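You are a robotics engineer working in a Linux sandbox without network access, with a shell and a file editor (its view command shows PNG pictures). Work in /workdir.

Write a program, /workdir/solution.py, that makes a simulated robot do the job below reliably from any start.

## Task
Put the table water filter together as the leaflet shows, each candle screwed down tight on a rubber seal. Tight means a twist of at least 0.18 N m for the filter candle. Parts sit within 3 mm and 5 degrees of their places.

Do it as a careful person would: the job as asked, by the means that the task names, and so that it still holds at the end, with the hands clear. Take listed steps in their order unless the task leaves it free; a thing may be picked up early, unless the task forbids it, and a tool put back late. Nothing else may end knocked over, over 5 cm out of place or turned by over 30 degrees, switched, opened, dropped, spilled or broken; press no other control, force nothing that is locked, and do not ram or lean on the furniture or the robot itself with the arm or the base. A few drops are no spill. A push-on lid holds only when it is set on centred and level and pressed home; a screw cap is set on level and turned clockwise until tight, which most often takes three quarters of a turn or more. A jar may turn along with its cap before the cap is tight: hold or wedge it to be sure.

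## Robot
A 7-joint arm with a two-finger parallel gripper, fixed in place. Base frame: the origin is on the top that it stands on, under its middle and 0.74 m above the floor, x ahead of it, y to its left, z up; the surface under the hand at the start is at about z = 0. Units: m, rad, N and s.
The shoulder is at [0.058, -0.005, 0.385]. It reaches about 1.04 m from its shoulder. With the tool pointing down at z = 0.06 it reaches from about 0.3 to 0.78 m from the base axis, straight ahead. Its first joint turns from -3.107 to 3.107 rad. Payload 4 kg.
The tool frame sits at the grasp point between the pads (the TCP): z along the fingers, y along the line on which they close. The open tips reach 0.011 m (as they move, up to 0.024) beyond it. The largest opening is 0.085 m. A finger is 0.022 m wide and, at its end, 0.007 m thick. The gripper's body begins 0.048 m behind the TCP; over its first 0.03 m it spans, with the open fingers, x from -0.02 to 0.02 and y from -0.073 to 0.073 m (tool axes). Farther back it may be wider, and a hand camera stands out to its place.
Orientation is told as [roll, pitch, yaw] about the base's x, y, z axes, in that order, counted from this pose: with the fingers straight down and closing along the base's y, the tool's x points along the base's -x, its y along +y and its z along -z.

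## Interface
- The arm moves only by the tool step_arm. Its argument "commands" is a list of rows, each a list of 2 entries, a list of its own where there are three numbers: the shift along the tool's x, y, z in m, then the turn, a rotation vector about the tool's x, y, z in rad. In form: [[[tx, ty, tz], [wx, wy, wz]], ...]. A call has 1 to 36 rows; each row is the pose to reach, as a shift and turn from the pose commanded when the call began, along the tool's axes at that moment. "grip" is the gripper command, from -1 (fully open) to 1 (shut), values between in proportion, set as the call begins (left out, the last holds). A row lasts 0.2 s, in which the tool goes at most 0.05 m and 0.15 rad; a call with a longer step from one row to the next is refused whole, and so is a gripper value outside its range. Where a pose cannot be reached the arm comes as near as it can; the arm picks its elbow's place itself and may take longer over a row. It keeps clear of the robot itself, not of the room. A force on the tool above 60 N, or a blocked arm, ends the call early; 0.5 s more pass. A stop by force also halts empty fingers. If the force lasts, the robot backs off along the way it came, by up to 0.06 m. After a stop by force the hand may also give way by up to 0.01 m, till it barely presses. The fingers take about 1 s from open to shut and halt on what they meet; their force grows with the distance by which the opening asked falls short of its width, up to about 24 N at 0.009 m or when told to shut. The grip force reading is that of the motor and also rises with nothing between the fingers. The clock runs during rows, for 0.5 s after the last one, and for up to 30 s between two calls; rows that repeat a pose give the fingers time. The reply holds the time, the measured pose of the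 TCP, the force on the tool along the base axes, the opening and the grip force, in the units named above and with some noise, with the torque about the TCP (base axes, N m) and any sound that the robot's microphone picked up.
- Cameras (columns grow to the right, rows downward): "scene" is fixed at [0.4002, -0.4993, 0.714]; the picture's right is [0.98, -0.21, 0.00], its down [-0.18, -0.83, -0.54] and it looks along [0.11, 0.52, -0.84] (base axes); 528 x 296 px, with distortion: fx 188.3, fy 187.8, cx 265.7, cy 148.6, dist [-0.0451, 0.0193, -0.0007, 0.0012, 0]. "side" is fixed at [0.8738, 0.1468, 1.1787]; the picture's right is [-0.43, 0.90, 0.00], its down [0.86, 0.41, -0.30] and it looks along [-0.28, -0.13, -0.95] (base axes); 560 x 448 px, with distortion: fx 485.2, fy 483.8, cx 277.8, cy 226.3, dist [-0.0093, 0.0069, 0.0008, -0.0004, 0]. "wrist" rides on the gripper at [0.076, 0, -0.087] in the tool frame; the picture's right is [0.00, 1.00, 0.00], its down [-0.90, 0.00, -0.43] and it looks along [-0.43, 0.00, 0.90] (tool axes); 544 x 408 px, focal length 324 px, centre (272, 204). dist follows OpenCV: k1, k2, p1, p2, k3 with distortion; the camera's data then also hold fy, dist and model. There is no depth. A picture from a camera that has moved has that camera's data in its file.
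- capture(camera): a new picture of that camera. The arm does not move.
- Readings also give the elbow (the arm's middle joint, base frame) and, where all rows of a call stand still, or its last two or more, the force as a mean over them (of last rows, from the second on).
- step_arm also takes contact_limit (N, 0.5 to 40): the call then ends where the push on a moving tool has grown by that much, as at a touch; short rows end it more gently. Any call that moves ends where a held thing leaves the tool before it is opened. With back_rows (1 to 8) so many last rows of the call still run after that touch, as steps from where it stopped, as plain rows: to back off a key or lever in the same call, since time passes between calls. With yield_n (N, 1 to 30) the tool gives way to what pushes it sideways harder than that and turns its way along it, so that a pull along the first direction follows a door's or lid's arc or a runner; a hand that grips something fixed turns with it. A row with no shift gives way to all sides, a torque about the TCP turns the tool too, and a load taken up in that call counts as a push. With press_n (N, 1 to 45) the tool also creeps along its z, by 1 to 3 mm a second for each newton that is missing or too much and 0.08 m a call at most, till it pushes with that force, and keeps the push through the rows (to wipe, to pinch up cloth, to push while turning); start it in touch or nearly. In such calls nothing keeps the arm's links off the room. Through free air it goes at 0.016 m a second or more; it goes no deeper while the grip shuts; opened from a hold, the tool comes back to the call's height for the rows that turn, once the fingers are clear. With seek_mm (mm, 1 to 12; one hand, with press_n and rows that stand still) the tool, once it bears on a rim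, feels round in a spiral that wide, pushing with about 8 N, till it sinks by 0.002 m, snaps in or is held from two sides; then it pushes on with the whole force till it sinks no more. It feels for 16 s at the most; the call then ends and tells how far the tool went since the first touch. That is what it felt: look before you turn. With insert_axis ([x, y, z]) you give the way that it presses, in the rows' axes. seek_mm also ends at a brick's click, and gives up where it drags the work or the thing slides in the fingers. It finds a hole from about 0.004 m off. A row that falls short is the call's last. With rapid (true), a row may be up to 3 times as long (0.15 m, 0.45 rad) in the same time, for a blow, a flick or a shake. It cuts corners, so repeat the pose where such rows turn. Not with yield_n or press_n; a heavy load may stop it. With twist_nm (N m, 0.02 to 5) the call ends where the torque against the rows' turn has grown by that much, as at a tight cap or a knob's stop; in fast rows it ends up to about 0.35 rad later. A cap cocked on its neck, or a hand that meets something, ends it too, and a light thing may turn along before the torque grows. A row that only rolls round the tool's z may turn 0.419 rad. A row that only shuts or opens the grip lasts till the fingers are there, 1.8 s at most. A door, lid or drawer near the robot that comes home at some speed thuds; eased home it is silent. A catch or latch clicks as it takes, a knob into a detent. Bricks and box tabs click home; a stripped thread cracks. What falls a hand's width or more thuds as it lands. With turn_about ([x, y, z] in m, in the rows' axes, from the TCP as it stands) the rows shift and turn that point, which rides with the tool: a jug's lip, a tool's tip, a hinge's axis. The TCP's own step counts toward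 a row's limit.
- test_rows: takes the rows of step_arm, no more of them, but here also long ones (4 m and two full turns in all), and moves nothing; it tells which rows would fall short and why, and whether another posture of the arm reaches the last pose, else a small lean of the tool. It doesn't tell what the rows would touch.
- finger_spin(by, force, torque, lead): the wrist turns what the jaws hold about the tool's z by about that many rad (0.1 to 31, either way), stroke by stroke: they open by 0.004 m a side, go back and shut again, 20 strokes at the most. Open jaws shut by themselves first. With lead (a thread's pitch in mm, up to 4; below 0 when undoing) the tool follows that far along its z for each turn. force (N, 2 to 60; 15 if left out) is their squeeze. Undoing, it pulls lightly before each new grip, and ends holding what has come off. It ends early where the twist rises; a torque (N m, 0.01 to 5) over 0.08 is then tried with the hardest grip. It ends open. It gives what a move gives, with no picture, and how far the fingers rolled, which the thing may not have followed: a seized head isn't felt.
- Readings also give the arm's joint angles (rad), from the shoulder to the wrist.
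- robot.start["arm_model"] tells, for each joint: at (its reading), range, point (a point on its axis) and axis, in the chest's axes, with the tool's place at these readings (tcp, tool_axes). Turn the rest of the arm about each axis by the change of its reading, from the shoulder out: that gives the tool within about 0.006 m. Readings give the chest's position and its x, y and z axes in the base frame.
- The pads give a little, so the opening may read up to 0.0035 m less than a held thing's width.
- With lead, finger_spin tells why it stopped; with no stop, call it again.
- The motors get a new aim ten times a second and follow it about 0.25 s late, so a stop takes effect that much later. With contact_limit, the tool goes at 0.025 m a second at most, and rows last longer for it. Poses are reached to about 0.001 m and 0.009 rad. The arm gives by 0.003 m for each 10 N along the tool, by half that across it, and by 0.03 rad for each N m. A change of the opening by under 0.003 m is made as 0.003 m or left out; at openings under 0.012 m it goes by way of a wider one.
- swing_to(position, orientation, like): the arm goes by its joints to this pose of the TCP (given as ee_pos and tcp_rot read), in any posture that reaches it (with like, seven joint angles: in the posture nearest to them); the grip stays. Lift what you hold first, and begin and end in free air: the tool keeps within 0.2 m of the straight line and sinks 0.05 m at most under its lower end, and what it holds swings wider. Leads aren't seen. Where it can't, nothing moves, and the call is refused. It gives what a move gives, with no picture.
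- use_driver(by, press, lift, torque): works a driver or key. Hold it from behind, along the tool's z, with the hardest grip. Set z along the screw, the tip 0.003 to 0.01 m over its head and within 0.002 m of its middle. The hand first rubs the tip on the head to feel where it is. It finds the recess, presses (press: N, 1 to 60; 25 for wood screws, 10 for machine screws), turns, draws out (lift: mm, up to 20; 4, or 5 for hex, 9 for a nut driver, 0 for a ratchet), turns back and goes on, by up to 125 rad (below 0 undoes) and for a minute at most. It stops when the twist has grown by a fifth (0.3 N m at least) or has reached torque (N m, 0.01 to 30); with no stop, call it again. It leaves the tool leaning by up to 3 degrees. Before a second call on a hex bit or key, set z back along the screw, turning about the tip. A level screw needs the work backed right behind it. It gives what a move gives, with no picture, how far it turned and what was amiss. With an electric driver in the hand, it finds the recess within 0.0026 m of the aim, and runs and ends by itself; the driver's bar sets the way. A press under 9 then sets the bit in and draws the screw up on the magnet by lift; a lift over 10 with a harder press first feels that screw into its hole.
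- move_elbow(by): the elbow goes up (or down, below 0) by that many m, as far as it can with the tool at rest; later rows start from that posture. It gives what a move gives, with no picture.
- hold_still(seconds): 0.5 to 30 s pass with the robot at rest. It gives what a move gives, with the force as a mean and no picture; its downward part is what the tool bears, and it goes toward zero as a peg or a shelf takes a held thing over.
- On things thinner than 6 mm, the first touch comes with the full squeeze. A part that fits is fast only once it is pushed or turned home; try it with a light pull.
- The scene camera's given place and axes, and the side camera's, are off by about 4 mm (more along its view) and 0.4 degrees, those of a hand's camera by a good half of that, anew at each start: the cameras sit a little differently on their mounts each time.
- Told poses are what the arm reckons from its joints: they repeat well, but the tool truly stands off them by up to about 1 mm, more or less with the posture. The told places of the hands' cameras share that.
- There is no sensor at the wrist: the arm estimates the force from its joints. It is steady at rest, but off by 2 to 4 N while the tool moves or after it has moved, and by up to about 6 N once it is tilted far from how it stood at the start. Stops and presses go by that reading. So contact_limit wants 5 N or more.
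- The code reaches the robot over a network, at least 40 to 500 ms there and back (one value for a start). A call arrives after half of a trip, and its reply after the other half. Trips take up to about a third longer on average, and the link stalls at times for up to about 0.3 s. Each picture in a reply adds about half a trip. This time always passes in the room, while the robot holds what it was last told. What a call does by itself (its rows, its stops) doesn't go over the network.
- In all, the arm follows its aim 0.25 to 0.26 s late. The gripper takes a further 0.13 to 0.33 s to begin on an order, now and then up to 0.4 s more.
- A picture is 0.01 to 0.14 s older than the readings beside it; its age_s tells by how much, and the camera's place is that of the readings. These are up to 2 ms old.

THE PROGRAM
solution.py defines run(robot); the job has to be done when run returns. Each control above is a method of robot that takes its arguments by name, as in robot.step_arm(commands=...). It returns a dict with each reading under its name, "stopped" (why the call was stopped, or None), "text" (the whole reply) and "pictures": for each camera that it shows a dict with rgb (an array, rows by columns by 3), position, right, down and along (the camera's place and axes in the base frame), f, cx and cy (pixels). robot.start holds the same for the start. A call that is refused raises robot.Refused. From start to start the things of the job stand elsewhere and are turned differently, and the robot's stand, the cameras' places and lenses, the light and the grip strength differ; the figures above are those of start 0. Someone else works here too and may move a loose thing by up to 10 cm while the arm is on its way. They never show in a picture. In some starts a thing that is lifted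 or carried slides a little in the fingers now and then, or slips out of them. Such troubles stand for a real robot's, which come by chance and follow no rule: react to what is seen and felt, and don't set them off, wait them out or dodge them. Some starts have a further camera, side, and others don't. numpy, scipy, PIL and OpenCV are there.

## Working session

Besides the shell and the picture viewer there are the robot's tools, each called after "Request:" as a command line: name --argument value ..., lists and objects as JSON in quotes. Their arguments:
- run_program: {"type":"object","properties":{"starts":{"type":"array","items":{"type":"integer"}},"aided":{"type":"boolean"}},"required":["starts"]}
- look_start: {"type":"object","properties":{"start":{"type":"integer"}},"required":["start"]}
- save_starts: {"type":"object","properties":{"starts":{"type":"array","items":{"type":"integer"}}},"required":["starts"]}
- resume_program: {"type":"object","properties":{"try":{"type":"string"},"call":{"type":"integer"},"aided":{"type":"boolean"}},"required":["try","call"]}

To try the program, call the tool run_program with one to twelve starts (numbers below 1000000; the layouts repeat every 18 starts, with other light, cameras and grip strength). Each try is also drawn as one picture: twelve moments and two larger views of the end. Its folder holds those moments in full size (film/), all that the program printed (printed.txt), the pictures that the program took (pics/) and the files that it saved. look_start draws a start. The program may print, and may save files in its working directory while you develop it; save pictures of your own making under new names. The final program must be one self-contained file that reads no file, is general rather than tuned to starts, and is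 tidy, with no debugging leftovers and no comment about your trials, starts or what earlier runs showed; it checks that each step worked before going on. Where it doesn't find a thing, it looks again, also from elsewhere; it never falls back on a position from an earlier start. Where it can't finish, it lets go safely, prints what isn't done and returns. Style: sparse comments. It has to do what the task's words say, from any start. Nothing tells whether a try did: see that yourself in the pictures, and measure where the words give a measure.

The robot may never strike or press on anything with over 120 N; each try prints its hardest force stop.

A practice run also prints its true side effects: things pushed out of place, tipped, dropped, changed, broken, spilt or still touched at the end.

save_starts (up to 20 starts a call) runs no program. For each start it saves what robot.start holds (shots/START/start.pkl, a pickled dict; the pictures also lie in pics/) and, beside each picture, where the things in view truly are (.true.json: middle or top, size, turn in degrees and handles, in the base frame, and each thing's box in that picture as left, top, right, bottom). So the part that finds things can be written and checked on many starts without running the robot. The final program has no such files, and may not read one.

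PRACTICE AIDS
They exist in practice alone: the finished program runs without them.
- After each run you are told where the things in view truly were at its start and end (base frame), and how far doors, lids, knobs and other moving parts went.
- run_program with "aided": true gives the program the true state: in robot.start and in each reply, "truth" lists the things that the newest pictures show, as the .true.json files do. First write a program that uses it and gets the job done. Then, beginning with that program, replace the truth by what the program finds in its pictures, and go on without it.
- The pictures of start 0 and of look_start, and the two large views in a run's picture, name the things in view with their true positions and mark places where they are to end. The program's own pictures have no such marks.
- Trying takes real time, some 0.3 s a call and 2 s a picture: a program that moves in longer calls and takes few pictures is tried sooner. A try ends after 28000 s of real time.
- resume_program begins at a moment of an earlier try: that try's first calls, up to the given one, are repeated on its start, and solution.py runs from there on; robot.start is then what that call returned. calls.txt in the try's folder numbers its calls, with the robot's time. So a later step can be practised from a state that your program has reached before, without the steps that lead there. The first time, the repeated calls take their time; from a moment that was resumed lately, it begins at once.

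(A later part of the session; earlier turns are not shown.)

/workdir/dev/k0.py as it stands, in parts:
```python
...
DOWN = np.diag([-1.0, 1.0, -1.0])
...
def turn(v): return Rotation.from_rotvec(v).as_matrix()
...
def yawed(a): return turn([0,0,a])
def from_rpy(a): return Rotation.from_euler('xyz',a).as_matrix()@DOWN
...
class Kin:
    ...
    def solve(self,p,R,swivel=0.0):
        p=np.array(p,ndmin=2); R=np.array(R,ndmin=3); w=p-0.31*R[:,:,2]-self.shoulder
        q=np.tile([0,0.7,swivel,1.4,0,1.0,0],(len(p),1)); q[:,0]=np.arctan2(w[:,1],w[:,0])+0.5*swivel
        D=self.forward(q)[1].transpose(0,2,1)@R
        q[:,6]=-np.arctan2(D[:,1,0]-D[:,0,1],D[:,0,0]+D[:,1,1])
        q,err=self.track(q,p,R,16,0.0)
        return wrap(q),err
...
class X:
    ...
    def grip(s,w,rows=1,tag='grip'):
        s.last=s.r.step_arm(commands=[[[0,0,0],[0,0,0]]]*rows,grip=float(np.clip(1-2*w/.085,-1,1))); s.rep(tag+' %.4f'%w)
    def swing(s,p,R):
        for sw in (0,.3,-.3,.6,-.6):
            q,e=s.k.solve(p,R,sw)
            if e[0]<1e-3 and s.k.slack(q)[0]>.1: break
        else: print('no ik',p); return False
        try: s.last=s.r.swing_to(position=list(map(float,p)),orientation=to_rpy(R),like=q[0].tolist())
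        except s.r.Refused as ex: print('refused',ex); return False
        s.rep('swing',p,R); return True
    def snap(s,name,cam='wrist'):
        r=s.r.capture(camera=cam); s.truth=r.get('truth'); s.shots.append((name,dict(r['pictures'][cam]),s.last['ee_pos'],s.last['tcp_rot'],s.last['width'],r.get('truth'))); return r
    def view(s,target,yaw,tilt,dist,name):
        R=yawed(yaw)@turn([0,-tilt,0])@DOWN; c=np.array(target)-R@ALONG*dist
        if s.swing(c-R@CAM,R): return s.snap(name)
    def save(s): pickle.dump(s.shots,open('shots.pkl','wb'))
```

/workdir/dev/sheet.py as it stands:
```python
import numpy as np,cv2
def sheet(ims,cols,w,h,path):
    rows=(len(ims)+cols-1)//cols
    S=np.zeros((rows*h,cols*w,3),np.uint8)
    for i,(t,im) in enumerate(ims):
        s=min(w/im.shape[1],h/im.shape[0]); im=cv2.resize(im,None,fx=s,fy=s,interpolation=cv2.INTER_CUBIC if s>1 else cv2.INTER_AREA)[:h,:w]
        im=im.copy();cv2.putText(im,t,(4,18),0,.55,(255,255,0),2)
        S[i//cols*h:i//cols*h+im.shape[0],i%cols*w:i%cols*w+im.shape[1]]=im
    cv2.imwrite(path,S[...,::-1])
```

View /tmp/a.png

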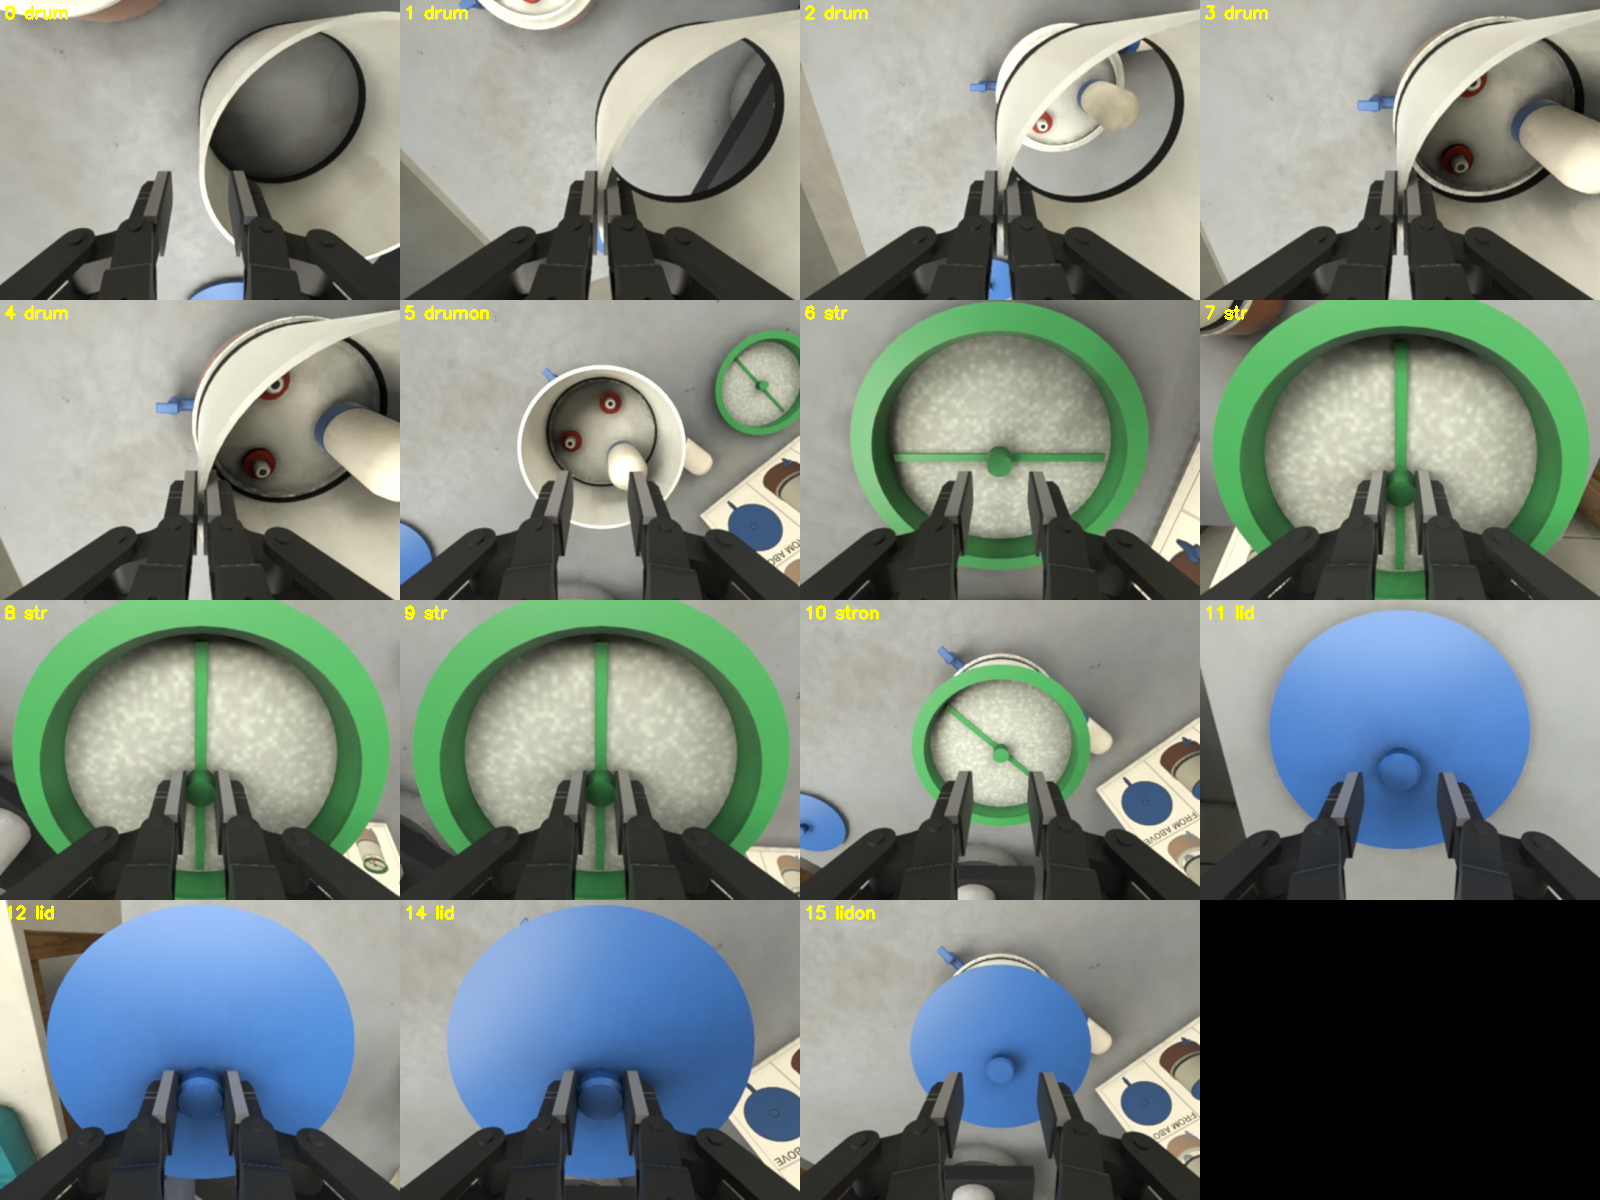

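```bash
cd /workdir; cat > dev/x7.py <<'E'
def run(robot):
    x=X(robot); pi=np.pi; log=[]
    def rows(d,w,n):
        q0=x.last['joint angles']; x.last=robot.step_arm(commands=[[(np.array(d)*i/n).tolist(),(np.array(w)*i/n).tolist()] for i in range(1,n+1)])
        log.append((q0,d,w,n,x.last['joint angles']))
    p=[.45,0.05,.3]
    x.swing(p,yawed(pi+2.8)@DOWN); print(x.last['joint angles'])
    for i in range(7): rows([0,0,0],[0,0,.8],2); print('roll',x.last['joint angles'],x.last['elbow'][2])
    x.swing(p,yawed(pi+2.8)@DOWN); rows([0,0,0],[0,0,5.6],14); print('one',x.last['joint angles'])
    t=x.last['time']; x.swing(p,yawed(pi+2.8)@DOWN); x.swing(p,yawed(pi-2.8)@DOWN); print(x.last['joint angles'])
    x.swing(p,yawed(pi)@DOWN)
    for i in range(2): rows([0,0,0],[0,0,0],10); print('rest',x.last['joint angles'])
    for d in ([0,0,.1],[0,.15,0],[.1,0,0],[0,-.3,0],[-.1,.15,-.1]): rows(d,[0,0,0],8); print('shift',d,x.last['joint angles'])
    for w in ([.4,0,0],[-.4,0,0],[0,.4,0]): rows([0,0,0],w,8); print('turn',w,x.last['joint angles'])
    q,e=x.k.solve(p,yawed(pi)@DOWN,.8); x.last=robot.swing_to(position=p,orientation=[0,0,pi],like=q[0].tolist()); print(x.last['joint angles'])
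    for i in range(2): rows([0,0,0],[0,0,0],10); print('rest',x.last['joint angles'])
    for d in ([0,0,.1],[0,0,-.1]): rows(d,[0,0,0],8); print('shift',d,x.last['joint angles'])
    pickle.dump(log,open('log.pkl','wb'))
    for yaw,w in ((pi,.085),(pi/2,.085),(pi/2,.02),(pi,.02)):
        R=yawed(yaw)@turn([0,0,0])@turn([-.6,0,0] if yaw==pi else [0,0,0])@DOWN if 0 else turn([.9,0,0])@yawed(yaw)@DOWN
        x.swing([.5,-.2,.5],R); x.grip(w); x.snap('hand','scene'); x.snap('hand','side')
    x.grip(.085)
    x.view([.37,-.46,.12],pi+.78,.55,.45,'leaf'); x.view([.43,-.5,.06],pi+.78,.55,.25,'leaf') or x.view([.43,-.5,.06],pi+.78,-.9,.3,'leaf')
    x.view([.37,-.46,.12],pi-2.36,-1.1,.42,'leaf');  x.view([.46,-.52,.07],pi-2.36,-1.1,.2,'leaf')
    x.save()
E
sed -i '/x.view(\[.37,-.46,.12\],pi+.78/d' dev/x7.py; cat dev/k0.py dev/x7.py > solution.py
```

```text
(no output)
```

Request:
run_program --starts '[0]' --aided true

```text
start 0: the program ran to its end; ended at 127 s after 45 calls; force stops 0; side effects: none; picture: runs/011_start0/film.png
truly, at the start (base frame, m): rubber seal middle [0.715, -0.12, 0.004], turned -175.0 degrees; rubber seal middle [0.465, 0.146, 0.004], turned -98.0 degrees; rubber seal middle [0.422, 0.269, 0.004], turned -129.0 degrees; filter drum middle [0.259, 0.059, 0.061], turned -47.0 degrees; silt strainer middle [0.539, -0.342, 0.011], turned 48.0 degrees; filter lid middle [0.181, 0.394, 0.017], turned -31.0 degrees; filter candle middle [0.413, -0.22, 0.023], turned -37.0 degrees; filter candle middle [0.6, 0.114, 0.023], turned 17.0 degrees; filter candle middle [0.78, -0.281, 0.023], turned -15.0 degrees; filter crock middle [0.482, -0.041, 0.06], turned 135.0 degrees
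truly, at the end (base frame, m): rubber seal middle [0.715, -0.12, 0.004], turned -175.0 degrees; rubber seal middle [0.465, 0.146, 0.004], turned -98.0 degrees; rubber seal middle [0.422, 0.269, 0.004], turned -129.0 degrees; filter drum middle [0.259, 0.059, 0.061], turned -47.0 degrees; silt strainer middle [0.539, -0.342, 0.011], turned 48.0 degrees; filter lid middle [0.181, 0.394, 0.017], turned -31.0 degrees; filter candle middle [0.413, -0.22, 0.023], turned -37.0 degrees; filter candle middle [0.6, 0.114, 0.023], turned 17.0 degrees; filter candle middle [0.78, -0.281, 0.023], turned -15.0 degrees; filter leaflet middle [0.359, -0.478, 0.133], turned 135.0 degrees; filter crock middle [0.482, -0.041, 0.06], turned 135.0 degrees
 -1.641] 0.4681
swing [0.4503 0.0499 0.2997] err [ 0.3 -0.1 -0.3] [ 0.001  0.002 -0.002]  F [0.5, -2.0, 1.8] T [0.22, -0.03, -0.1] w 0.0851 0.1 t 26.2 
one [1.042, 0.922, 1.728, 1.876, -0.913, 1.504, -1.937]
swing [0.4504 0.0504 0.3001] err [0.4 0.4 0.1] [-0.002  0.003 -0.004]  F [-0.1, -2.0, 1.2] T [0.39, -0.21, -0.1] w 0.0851 0.0 t 45.8 
swing [0.4502 0.0501 0.2996] err [ 0.2  0.1 -0.4] [-0.002 -0.003  0.004]  F [0.8, 0.0, 0.7] T [0.04, 0.08, -0.1] w 0.0851 0.1 t 62.8 
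[0.157, 0.318, 0.038, 1.845, -0.01, 0.977, -2.911]
swing [0.4504 0.0503 0.2999] err [ 0.4  0.3 -0.1] [ 0.003 -0.    -0.005]  F [1.4, -0.5, 1.5] T [0.15, 0.16, 0.02] w 0.0851 0.0 t 71.7 
rest [0.106, 0.321, -0.021, 1.841, 0.003, 0.981, -0.133]
rest [0.106, 0.321, -0.021, 1.841, 0.003, 0.981, -0.133]
shift [0, 0, 0.1] [0.11, 0.49, -0.017, 1.981, 0.009, 0.67, -0.136]
shift [0, 0.15, 0] [-0.272, 0.508, -0.019, 1.948, 0.009, 0.688, 0.246]
shift [0.1, 0, 0] [-0.211, 0.672, -0.009, 1.607, 0.005, 0.866, 0.197]
shift [0, -0.3, 0] [0.393, 0.726, 0.009, 1.492, -0.005, 0.925, -0.386]
shift [-0.1, 0.15, -0.1] [0.131, 0.316, 0.014, 1.845, -0.01, 0.977, -0.115]
turn [0.4, 0, 0] [-0.239, 0.365, -0.073, 1.871, -0.436, 1.023, 0.421]
turn [-0.4, 0, 0] [0.131, 0.319, 0.012, 1.84, -0.01, 0.984, -0.112]
turn [0, 0.4, 0] [0.213, 0.113, 0.04, 2.222, 0.15, 0.419, -0.298]
[0.691, 0.372, 0.756, 1.866, -0.297, 1.018, 0.188]
rest [0.689, 0.37, 0.756, 1.866, -0.297, 1.016, 0.188]
rest [0.689, 0.37, 0.756, 1.866, -0.297, 1.016, 0.188]
shift [0, 0, 0.1] [0.571, 0.543, 0.621, 2.0, -0.459, 0.74, 0.33]
shift [0, 0, -0.1] [0.679, 0.368, 0.74, 1.862, -0.288, 1.019, 0.182]
no ik [0.5, -0.2, 0.5]
grip 0.0850 [0.4497 0.0497 0.3   ]   F [1.5, -0.5, 1.2] T [0.11, 0.13, -0.07] w 0.0851 0.1 t 109.0 
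no ik [0.5, -0.2, 0.5]
grip 0.0850 [0.4498 0.0497 0.3   ]   F [1.5, -0.5, 1.1] T [0.12, 0.12, -0.06] w 0.0851 0.0 t 110.5 
no ik [0.5, -0.2, 0.5]
grip 0.0200 [0.4497 0.0497 0.3   ]   F [1.4, -0.5, 1.2] T [0.11, 0.11, -0.05] w 0.0203 0.0 t 113.0 
no ik [0.5, -0.2, 0.5]
grip 0.0200 [0.4498 0.0497 0.3   ]   F [1.6, -0.6, 1.1] T [0.12, 0.13, -0.07] w 0.0203 0.1 t 114.5 
grip 0.0850 [0.4498 0.0496 0.2999]   F [1.4, -0.5, 1.2] T [0.11, 0.12, -0.06] w 0.0851 0.0 t 117.0 
swing [ 0.5207 -0.31    0.3463] err [-0.5 -0.1  0.5] [ 0.001 -0.001  0.   ]  F [2.3, 1.0, -0.6] T [-0.07, 0.5, -0.14] w 0.0851 0.1 t 124.6 
swing [ 0.5154 -0.4644  0.1207] err [-0.6  0.  -0.7] [-0.004  0.001 -0.002]  F [0.6, 1.4, 0.7] T [0.02, 0.23, 0.27] w 0.0851 0.1 t 127.0
```

```bash
cd /workdir; cat runs/011_start0/printed.txt | sed 's/err .*  F.* t / t /' | cut -c1-120 | head -36
```

```text
swing [0.4501 0.0501 0.2999]  t 3.2 
[0.098, 0.319, -0.03, 1.841, 0.007, 0.981, 2.669]
roll [0.567, 0.346, 0.585, 1.855, -0.223, 1.007, 2.107] 0.7789
roll [0.949, 0.529, 1.211, 1.869, -0.55, 1.136, 1.662] 0.7449
roll [1.042, 0.923, 1.73, 1.874, -0.911, 1.504, 1.265] 0.6341
roll [1.002, 1.086, 1.887, 1.868, -1.009, 1.695, 0.574] 0.5751
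roll [0.948, 1.225, 2.028, 1.871, -1.086, 1.871, -0.122] 0.522
roll [0.881, 1.354, 2.164, 1.864, -1.145, 2.046, -0.843] 0.47
roll [0.876, 1.36, 2.173, 1.869, -1.15, 2.056, -1.641] 0.4681
swing [0.4503 0.0499 0.2997]  t 26.2 
one [1.042, 0.922, 1.728, 1.876, -0.913, 1.504, -1.937]
swing [0.4504 0.0504 0.3001]  t 45.8 
swing [0.4502 0.0501 0.2996]  t 62.8 
[0.157, 0.318, 0.038, 1.845, -0.01, 0.977, -2.911]
swing [0.4504 0.0503 0.2999]  t 71.7 
rest [0.106, 0.321, -0.021, 1.841, 0.003, 0.981, -0.133]
rest [0.106, 0.321, -0.021, 1.841, 0.003, 0.981, -0.133]
shift [0, 0, 0.1] [0.11, 0.49, -0.017, 1.981, 0.009, 0.67, -0.136]
shift [0, 0.15, 0] [-0.272, 0.508, -0.019, 1.948, 0.009, 0.688, 0.246]
shift [0.1, 0, 0] [-0.211, 0.672, -0.009, 1.607, 0.005, 0.866, 0.197]
shift [0, -0.3, 0] [0.393, 0.726, 0.009, 1.492, -0.005, 0.925, -0.386]
shift [-0.1, 0.15, -0.1] [0.131, 0.316, 0.014, 1.845, -0.01, 0.977, -0.115]
turn [0.4, 0, 0] [-0.239, 0.365, -0.073, 1.871, -0.436, 1.023, 0.421]
turn [-0.4, 0, 0] [0.131, 0.319, 0.012, 1.84, -0.01, 0.984, -0.112]
turn [0, 0.4, 0] [0.213, 0.113, 0.04, 2.222, 0.15, 0.419, -0.298]
[0.691, 0.372, 0.756, 1.866, -0.297, 1.018, 0.188]
rest [0.689, 0.37, 0.756, 1.866, -0.297, 1.016, 0.188]
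rest [0.689, 0.37, 0.756, 1.866, -0.297, 1.016, 0.188]
shift [0, 0, 0.1] [0.571, 0.543, 0.621, 2.0, -0.459, 0.74, 0.33]
shift [0, 0, -0.1] [0.679, 0.368, 0.74, 1.862, -0.288, 1.019, 0.182]
no ik [0.5, -0.2, 0.5]
grip 0.0850 [0.4497 0.0497 0.3   ]   F [1.5, -0.5, 1.2] T [0.11, 0.13, -0.07] w 0.0851 0.1 t 109.0 
no ik [0.5, -0.2, 0.5]
grip 0.0850 [0.4498 0.0497 0.3   ]   F [1.5, -0.5, 1.1] T [0.12, 0.12, -0.06] w 0.0851 0.0 t 110.5 
no ik [0.5, -0.2, 0.5]
grip 0.0200 [0.4497 0.0497 0.3   ]   F [1.4, -0.5, 1.2] T [0.11, 0.11, -0.05] w 0.0203 0.0 t 113.0 
```

```bash
cd /workdir; cat > dev/x7.py <<'E'
def run(robot):
    x=X(robot); pi=np.pi; x.rep=lambda *a:None
    def rows(d,w,n,**k):
        t=x.last['time']; x.last=robot.step_arm(commands=[[(np.array(d)*i/n).tolist(),(np.array(w)*i/n).tolist()] for i in range(1,n+1)],**k)
        print('  ',d,w,n,'->',x.last['joint angles'],'%.1f s'%(x.last['time']-t))
    p=[.45,0.,.3]
    def at(q7): x.swing(p,yawed(pi+q7)@DOWN); print('at',x.last['joint angles'])
    at(0); rows([0,0,0],[0,0,-1.2],3); rows([0,0,0.001],[0,0,2.4],6); rows([0,0,0],[0,0,-2.8],7); rows([0,0,0.001],[0,0,3.2],8,twist_nm=.2)
    rows([0,0,0],[0,0,-3.6],9); rows([0,0,0.001],[0,0,4],10,twist_nm=.2); rows([0,0,0],[0,0,-4.4],11); rows([0,0,0.001],[0,0,4.8],12,twist_nm=.2)
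    at(0); rows([0,0,0],[0,0,-1.6],4); rows([0,0,0.001],[0,0,3.2],32,twist_nm=.2)
    for q7 in (-1.8,-2.2,-2.5,-2.8):
        at(q7); rows([0,0,.12],[0,0,0],4); rows([0,0,.03],[0,0,0],10); rows([0,0,-.15],[0,0,0],4)
    for yaw,w in ((pi,.085),(pi/2,.085),(pi/2,.02)):
        if not x.swing([.55,-.3,.3],turn([-.4,0,0])@yawed(yaw)@DOWN): continue
        x.grip(w); x.snap('hand','scene'); x.snap('hand','side')
    x.save()
E
cat dev/k0.py dev/x7.py > solution.py
```

```text
(no output)
```

Request:
run_program --starts '[0]' --aided true

```text
start 0: the program ran to its end; ended at 105 s after 40 calls; force stops 0; side effects: none; picture: runs/012_start0/film.png
truly, at the start (base frame, m): rubber seal middle [0.715, -0.12, 0.004], turned -175.0 degrees; rubber seal middle [0.465, 0.146, 0.004], turned -98.0 degrees; rubber seal middle [0.422, 0.269, 0.004], turned -129.0 degrees; filter drum middle [0.259, 0.059, 0.061], turned -47.0 degrees; silt strainer middle [0.539, -0.342, 0.011], turned 48.0 degrees; filter lid middle [0.181, 0.394, 0.017], turned -31.0 degrees; filter candle middle [0.413, -0.22, 0.023], turned -37.0 degrees; filter candle middle [0.6, 0.114, 0.023], turned 17.0 degrees; filter candle middle [0.78, -0.281, 0.023], turned -15.0 degrees; filter crock middle [0.482, -0.041, 0.06], turned 135.0 degrees
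truly, at the end (base frame, m): rubber seal middle [0.715, -0.12, 0.004], turned -175.0 degrees; rubber seal middle [0.465, 0.146, 0.004], turned -98.0 degrees; rubber seal middle [0.422, 0.269, 0.004], turned -129.0 degrees; filter drum middle [0.259, 0.059, 0.061], turned -47.0 degrees; silt strainer middle [0.539, -0.342, 0.011], turned 48.0 degrees; filter lid middle [0.181, 0.394, 0.017], turned -31.0 degrees; filter candle middle [0.413, -0.22, 0.023], turned -37.0 degrees; filter candle middle [0.6, 0.114, 0.023], turned 17.0 degrees; filter candle middle [0.78, -0.281, 0.023], turned -15.0 degrees; filter leaflet middle [0.359, -0.478, 0.133], turned 135.0 degrees; filter crock middle [0.482, -0.041, 0.06], turned 135.0 degrees
at [-0.005, 0.314, -0.005, 1.85, 0.003, 0.977, -0.002]
   [0, 0, 0] [0, 0, -1.2] 3 -> [-0.656, 0.469, -0.918, 1.829, 0.426, 1.054, 0.775] 1.8 s
   [0, 0, 0.001] [0, 0, 2.4] 6 -> [0.672, 0.403, 0.918, 1.88, -0.372, 1.038, -0.805] 2.4 s
   [0, 0, 0] [0, 0, -2.8] 7 -> [-0.794, 0.616, -1.216, 1.827, 0.635, 1.157, 0.962] 2.8 s
   [0, 0, 0.001] [0, 0, 3.2] 8 -> [0.84, 0.529, 1.232, 1.887, -0.559, 1.124, -0.995] 5.2 s
   [0, 0, 0] [0, 0, -3.6] 9 -> [-0.853, 0.815, -1.484, 1.831, 0.845, 1.326, 1.152] 3.2 s
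   [0, 0, 0.001] [0, 0, 4] 10 -> [0.922, 0.719, 1.51, 1.888, -0.756, 1.288, -1.189] 3.5 s
   [0, 0, 0] [0, 0, -4.4] 11 -> [-0.831, 1.03, -1.707, 1.826, 1.014, 1.553, 1.368] 3.8 s
   [0, 0, 0.001] [0, 0, 4.8] 12 -> [0.911, 0.939, 1.737, 1.885, -0.92, 1.517, -1.395] 5.2 s
at [-0.003, 0.316, 0.0, 1.845, 0.002, 0.986, 0.003]
   [0, 0, 0] [0, 0, -1.6] 4 -> [-0.794, 0.614, -1.216, 1.826, 0.634, 1.161, 0.962] 2.0 s
   [0, 0, 0.001] [0, 0, 3.2] 32 -> [-0.29, 0.342, -0.375, 1.845, 0.148, 0.981, -1.751] 10.3 s
at [0.014, 0.311, 0.016, 1.855, -0.002, 0.974, -1.796]
   [0, 0, 0.12] [0, 0, 0] 4 -> [0.019, 0.527, 0.026, 2.012, -0.016, 0.602, -1.78] 1.5 s
   [0, 0, 0.03] [0, 0, 0] 10 -> [0.019, 0.593, 0.028, 2.037, -0.024, 0.511, -1.773] 2.7 s
   [0, 0, -0.15] [0, 0, 0] 4 -> [0.049, 0.307, 0.061, 1.857, -0.017, 0.972, -1.778] 1.5 s
at [0.035, 0.311, 0.047, 1.855, -0.016, 0.974, -2.176]
   [0, 0, 0.12] [0, 0, 0] 4 -> [0.017, 0.529, 0.028, 2.014, -0.023, 0.6, -2.171] 1.5 s
   [0, 0, 0.03] [0, 0, 0] 10 -> [0.019, 0.593, 0.03, 2.039, -0.031, 0.508, -2.162] 2.7 s
   [0, 0, -0.15] [0, 0, 0] 4 -> [0.019, 0.309, 0.03, 1.857, -0.009, 0.97, -2.183] 1.6 s
at [0.038, 0.309, 0.051, 1.855, -0.016, 0.974, -2.48]
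   [0, 0, 0.12] [0, 0, 0] 4 -> [0.021, 0.527, 0.031, 2.014, -0.023, 0.599, -2.473] 1.5 s
   [0, 0, 0.03] [0, 0, 0] 10 -> [0.023, 0.593, 0.033, 2.04, -0.033, 0.506, -2.464] 2.7 s
   [0, 0, -0.15] [0, 0, 0] 4 -> [0.028, 0.309, 0.038, 1.855, -0.01, 0.972, -2.484] 1.7 s
at [0.04, 0.309, 0.052, 1.855, -0.014, 0.976, -2.78]
   [0, 0, 0.12] [0, 0, 0] 4 -> [0.019, 0.527, 0.028, 2.012, -0.017, 0.602, -2.777] 1.5 s
   [0, 0, 0.03] [0, 0, 0] 10 -> [0.045, 0.593, 0.065, 2.039, -0.065, 0.511, -2.733] 2.8 s
   [0, 0, -0.15] [0, 0, 0] 4 -> [0.096, 0.309, 0.124, 1.859, -0.04, 0.974, -2.751] 1.6 s
```

```bash
cd /workdir; cat runs/012_start0/printed.txt | head -13
```

```text
at [-0.005, 0.314, -0.005, 1.85, 0.003, 0.977, -0.002]
   [0, 0, 0] [0, 0, -1.2] 3 -> [-0.656, 0.469, -0.918, 1.829, 0.426, 1.054, 0.775] 1.8 s
   [0, 0, 0.001] [0, 0, 2.4] 6 -> [0.672, 0.403, 0.918, 1.88, -0.372, 1.038, -0.805] 2.4 s
   [0, 0, 0] [0, 0, -2.8] 7 -> [-0.794, 0.616, -1.216, 1.827, 0.635, 1.157, 0.962] 2.8 s
   [0, 0, 0.001] [0, 0, 3.2] 8 -> [0.84, 0.529, 1.232, 1.887, -0.559, 1.124, -0.995] 5.2 s
   [0, 0, 0] [0, 0, -3.6] 9 -> [-0.853, 0.815, -1.484, 1.831, 0.845, 1.326, 1.152] 3.2 s
   [0, 0, 0.001] [0, 0, 4] 10 -> [0.922, 0.719, 1.51, 1.888, -0.756, 1.288, -1.189] 3.5 s
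   [0, 0, 0] [0, 0, -4.4] 11 -> [-0.831, 1.03, -1.707, 1.826, 1.014, 1.553, 1.368] 3.8 s
   [0, 0, 0.001] [0, 0, 4.8] 12 -> [0.911, 0.939, 1.737, 1.885, -0.92, 1.517, -1.395] 5.2 s
at [-0.003, 0.316, 0.0, 1.845, 0.002, 0.986, 0.003]
   [0, 0, 0] [0, 0, -1.6] 4 -> [-0.794, 0.614, -1.216, 1.826, 0.634, 1.161, 0.962] 2.0 s
   [0, 0, 0.001] [0, 0, 3.2] 32 -> [-0.29, 0.342, -0.375, 1.845, 0.148, 0.981, -1.751] 10.3 s
at [0.014, 0.311, 0.016, 1.855, -0.002, 0.974, -1.796]
```

```bash
cd /workdir; cat > dev/ov.py <<'E'
import sys,pickle,numpy as np,cv2; sys.path.insert(0,'/workdir/dev')
from k0 import *
from sheet import sheet
def pj(p,X):
    A=np.array([p['right'],p['down'],p['along']]); Y=(np.array(X,float,ndmin=2)-p['position'])@A.T
    K=np.array([[p['f'],0,p['cx']-.5],[0,p.get('fy',p['f']),p['cy']-.5],[0,0,1]])
    return cv2.projectPoints(Y,np.zeros(3),np.zeros(3),K,np.array(p.get('dist',np.zeros(5)),float))[0][:,0],Y[:,2]
def bp(p,u,z):
    K=np.array([[p['f'],0,p['cx']-.5],[0,p.get('fy',p['f']),p['cy']-.5],[0,0,1]])
    d=np.r_[cv2.undistortPoints(np.array([[u]],float),K,np.array(p.get('dist',np.zeros(5)),float))[0,0],1]@np.array([p['right'],p['down'],p['along']])
    return p['position']+d*(z-p['position'][2])/d[2]
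if __name__=='__main__':
    S=pickle.load(open('runs/012_start0/shots.pkl','rb')); ims=[]
    for n,p,pos,rpy,w,_ in S:
        R=from_rpy(rpy); k=6; im=cv2.resize(p['rgb'],None,fx=k,fy=k,interpolation=cv2.INTER_CUBIC)
        for z in np.arange(-.2,.021,.02):
            for ax in (0,1):
                for t in np.arange(-.1,.101,.02):
                    v=np.zeros(3); v[2]=z; v[ax]=t; u=pj(p,pos+R@v)[0][0]
                    cv2.circle(im,tuple(int(a) for a in (u+.5)*k),3 if abs(z+.1)>1e-6 and abs(z)>1e-6 else 5,(255,0,0) if ax==0 else (0,255,255),-1)
        u=((pj(p,pos+R@[0,0,-.08])[0][0]+.5)*k).astype(int); h=int(.15*k*p['f']/pj(p,pos+R@[0,0,-.08])[1][0])
        im=np.pad(im,((h,h),(h,h),(0,0))); ims.append((str(w),im[max(0,u[1]):u[1]+2*h,max(0,u[0]):u[0]+2*h]))
    sheet(ims,3,520,520,'/tmp/a.png')
    ims=[]
    for i in (0,11,13):
        p=pickle.load(open(f'shots/{i}/start.pkl','rb'))['pictures']['side']; k=3; im=cv2.resize(p['rgb'],None,fx=k,fy=k,interpolation=cv2.INTER_CUBIC)
        for x in np.arange(-.15,.21,.05):
            for y in np.arange(-.15,.26,.05):
                u=pj(p,[x,y,.1])[0][0]; cv2.circle(im,tuple(int(a) for a in (u+.5)*k),3 if abs(x)+abs(y)>1e-6 else 7,(255,0,0) if abs(y)>1e-6 or x<0 else (0,255,0),-1)
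        u=((pj(p,[0,.05,.1])[0][0]+.5)*k).astype(int); h=330; im=np.pad(im,((h,h),(h,h),(0,0))); ims.append((str(i),im[u[1]:u[1]+2*h,u[0]:u[0]+2*h]))
    S=pickle.load(open('runs/011_start0/shots.pkl','rb'))
    ims+=[('leaf',s[1]['rgb'][::-1,::-1]) for s in S[-2:]]
    sheet(ims,3,520,480,'/tmp/b.png')
E
python3 dev/ov.py
```

```text
(no output)
```

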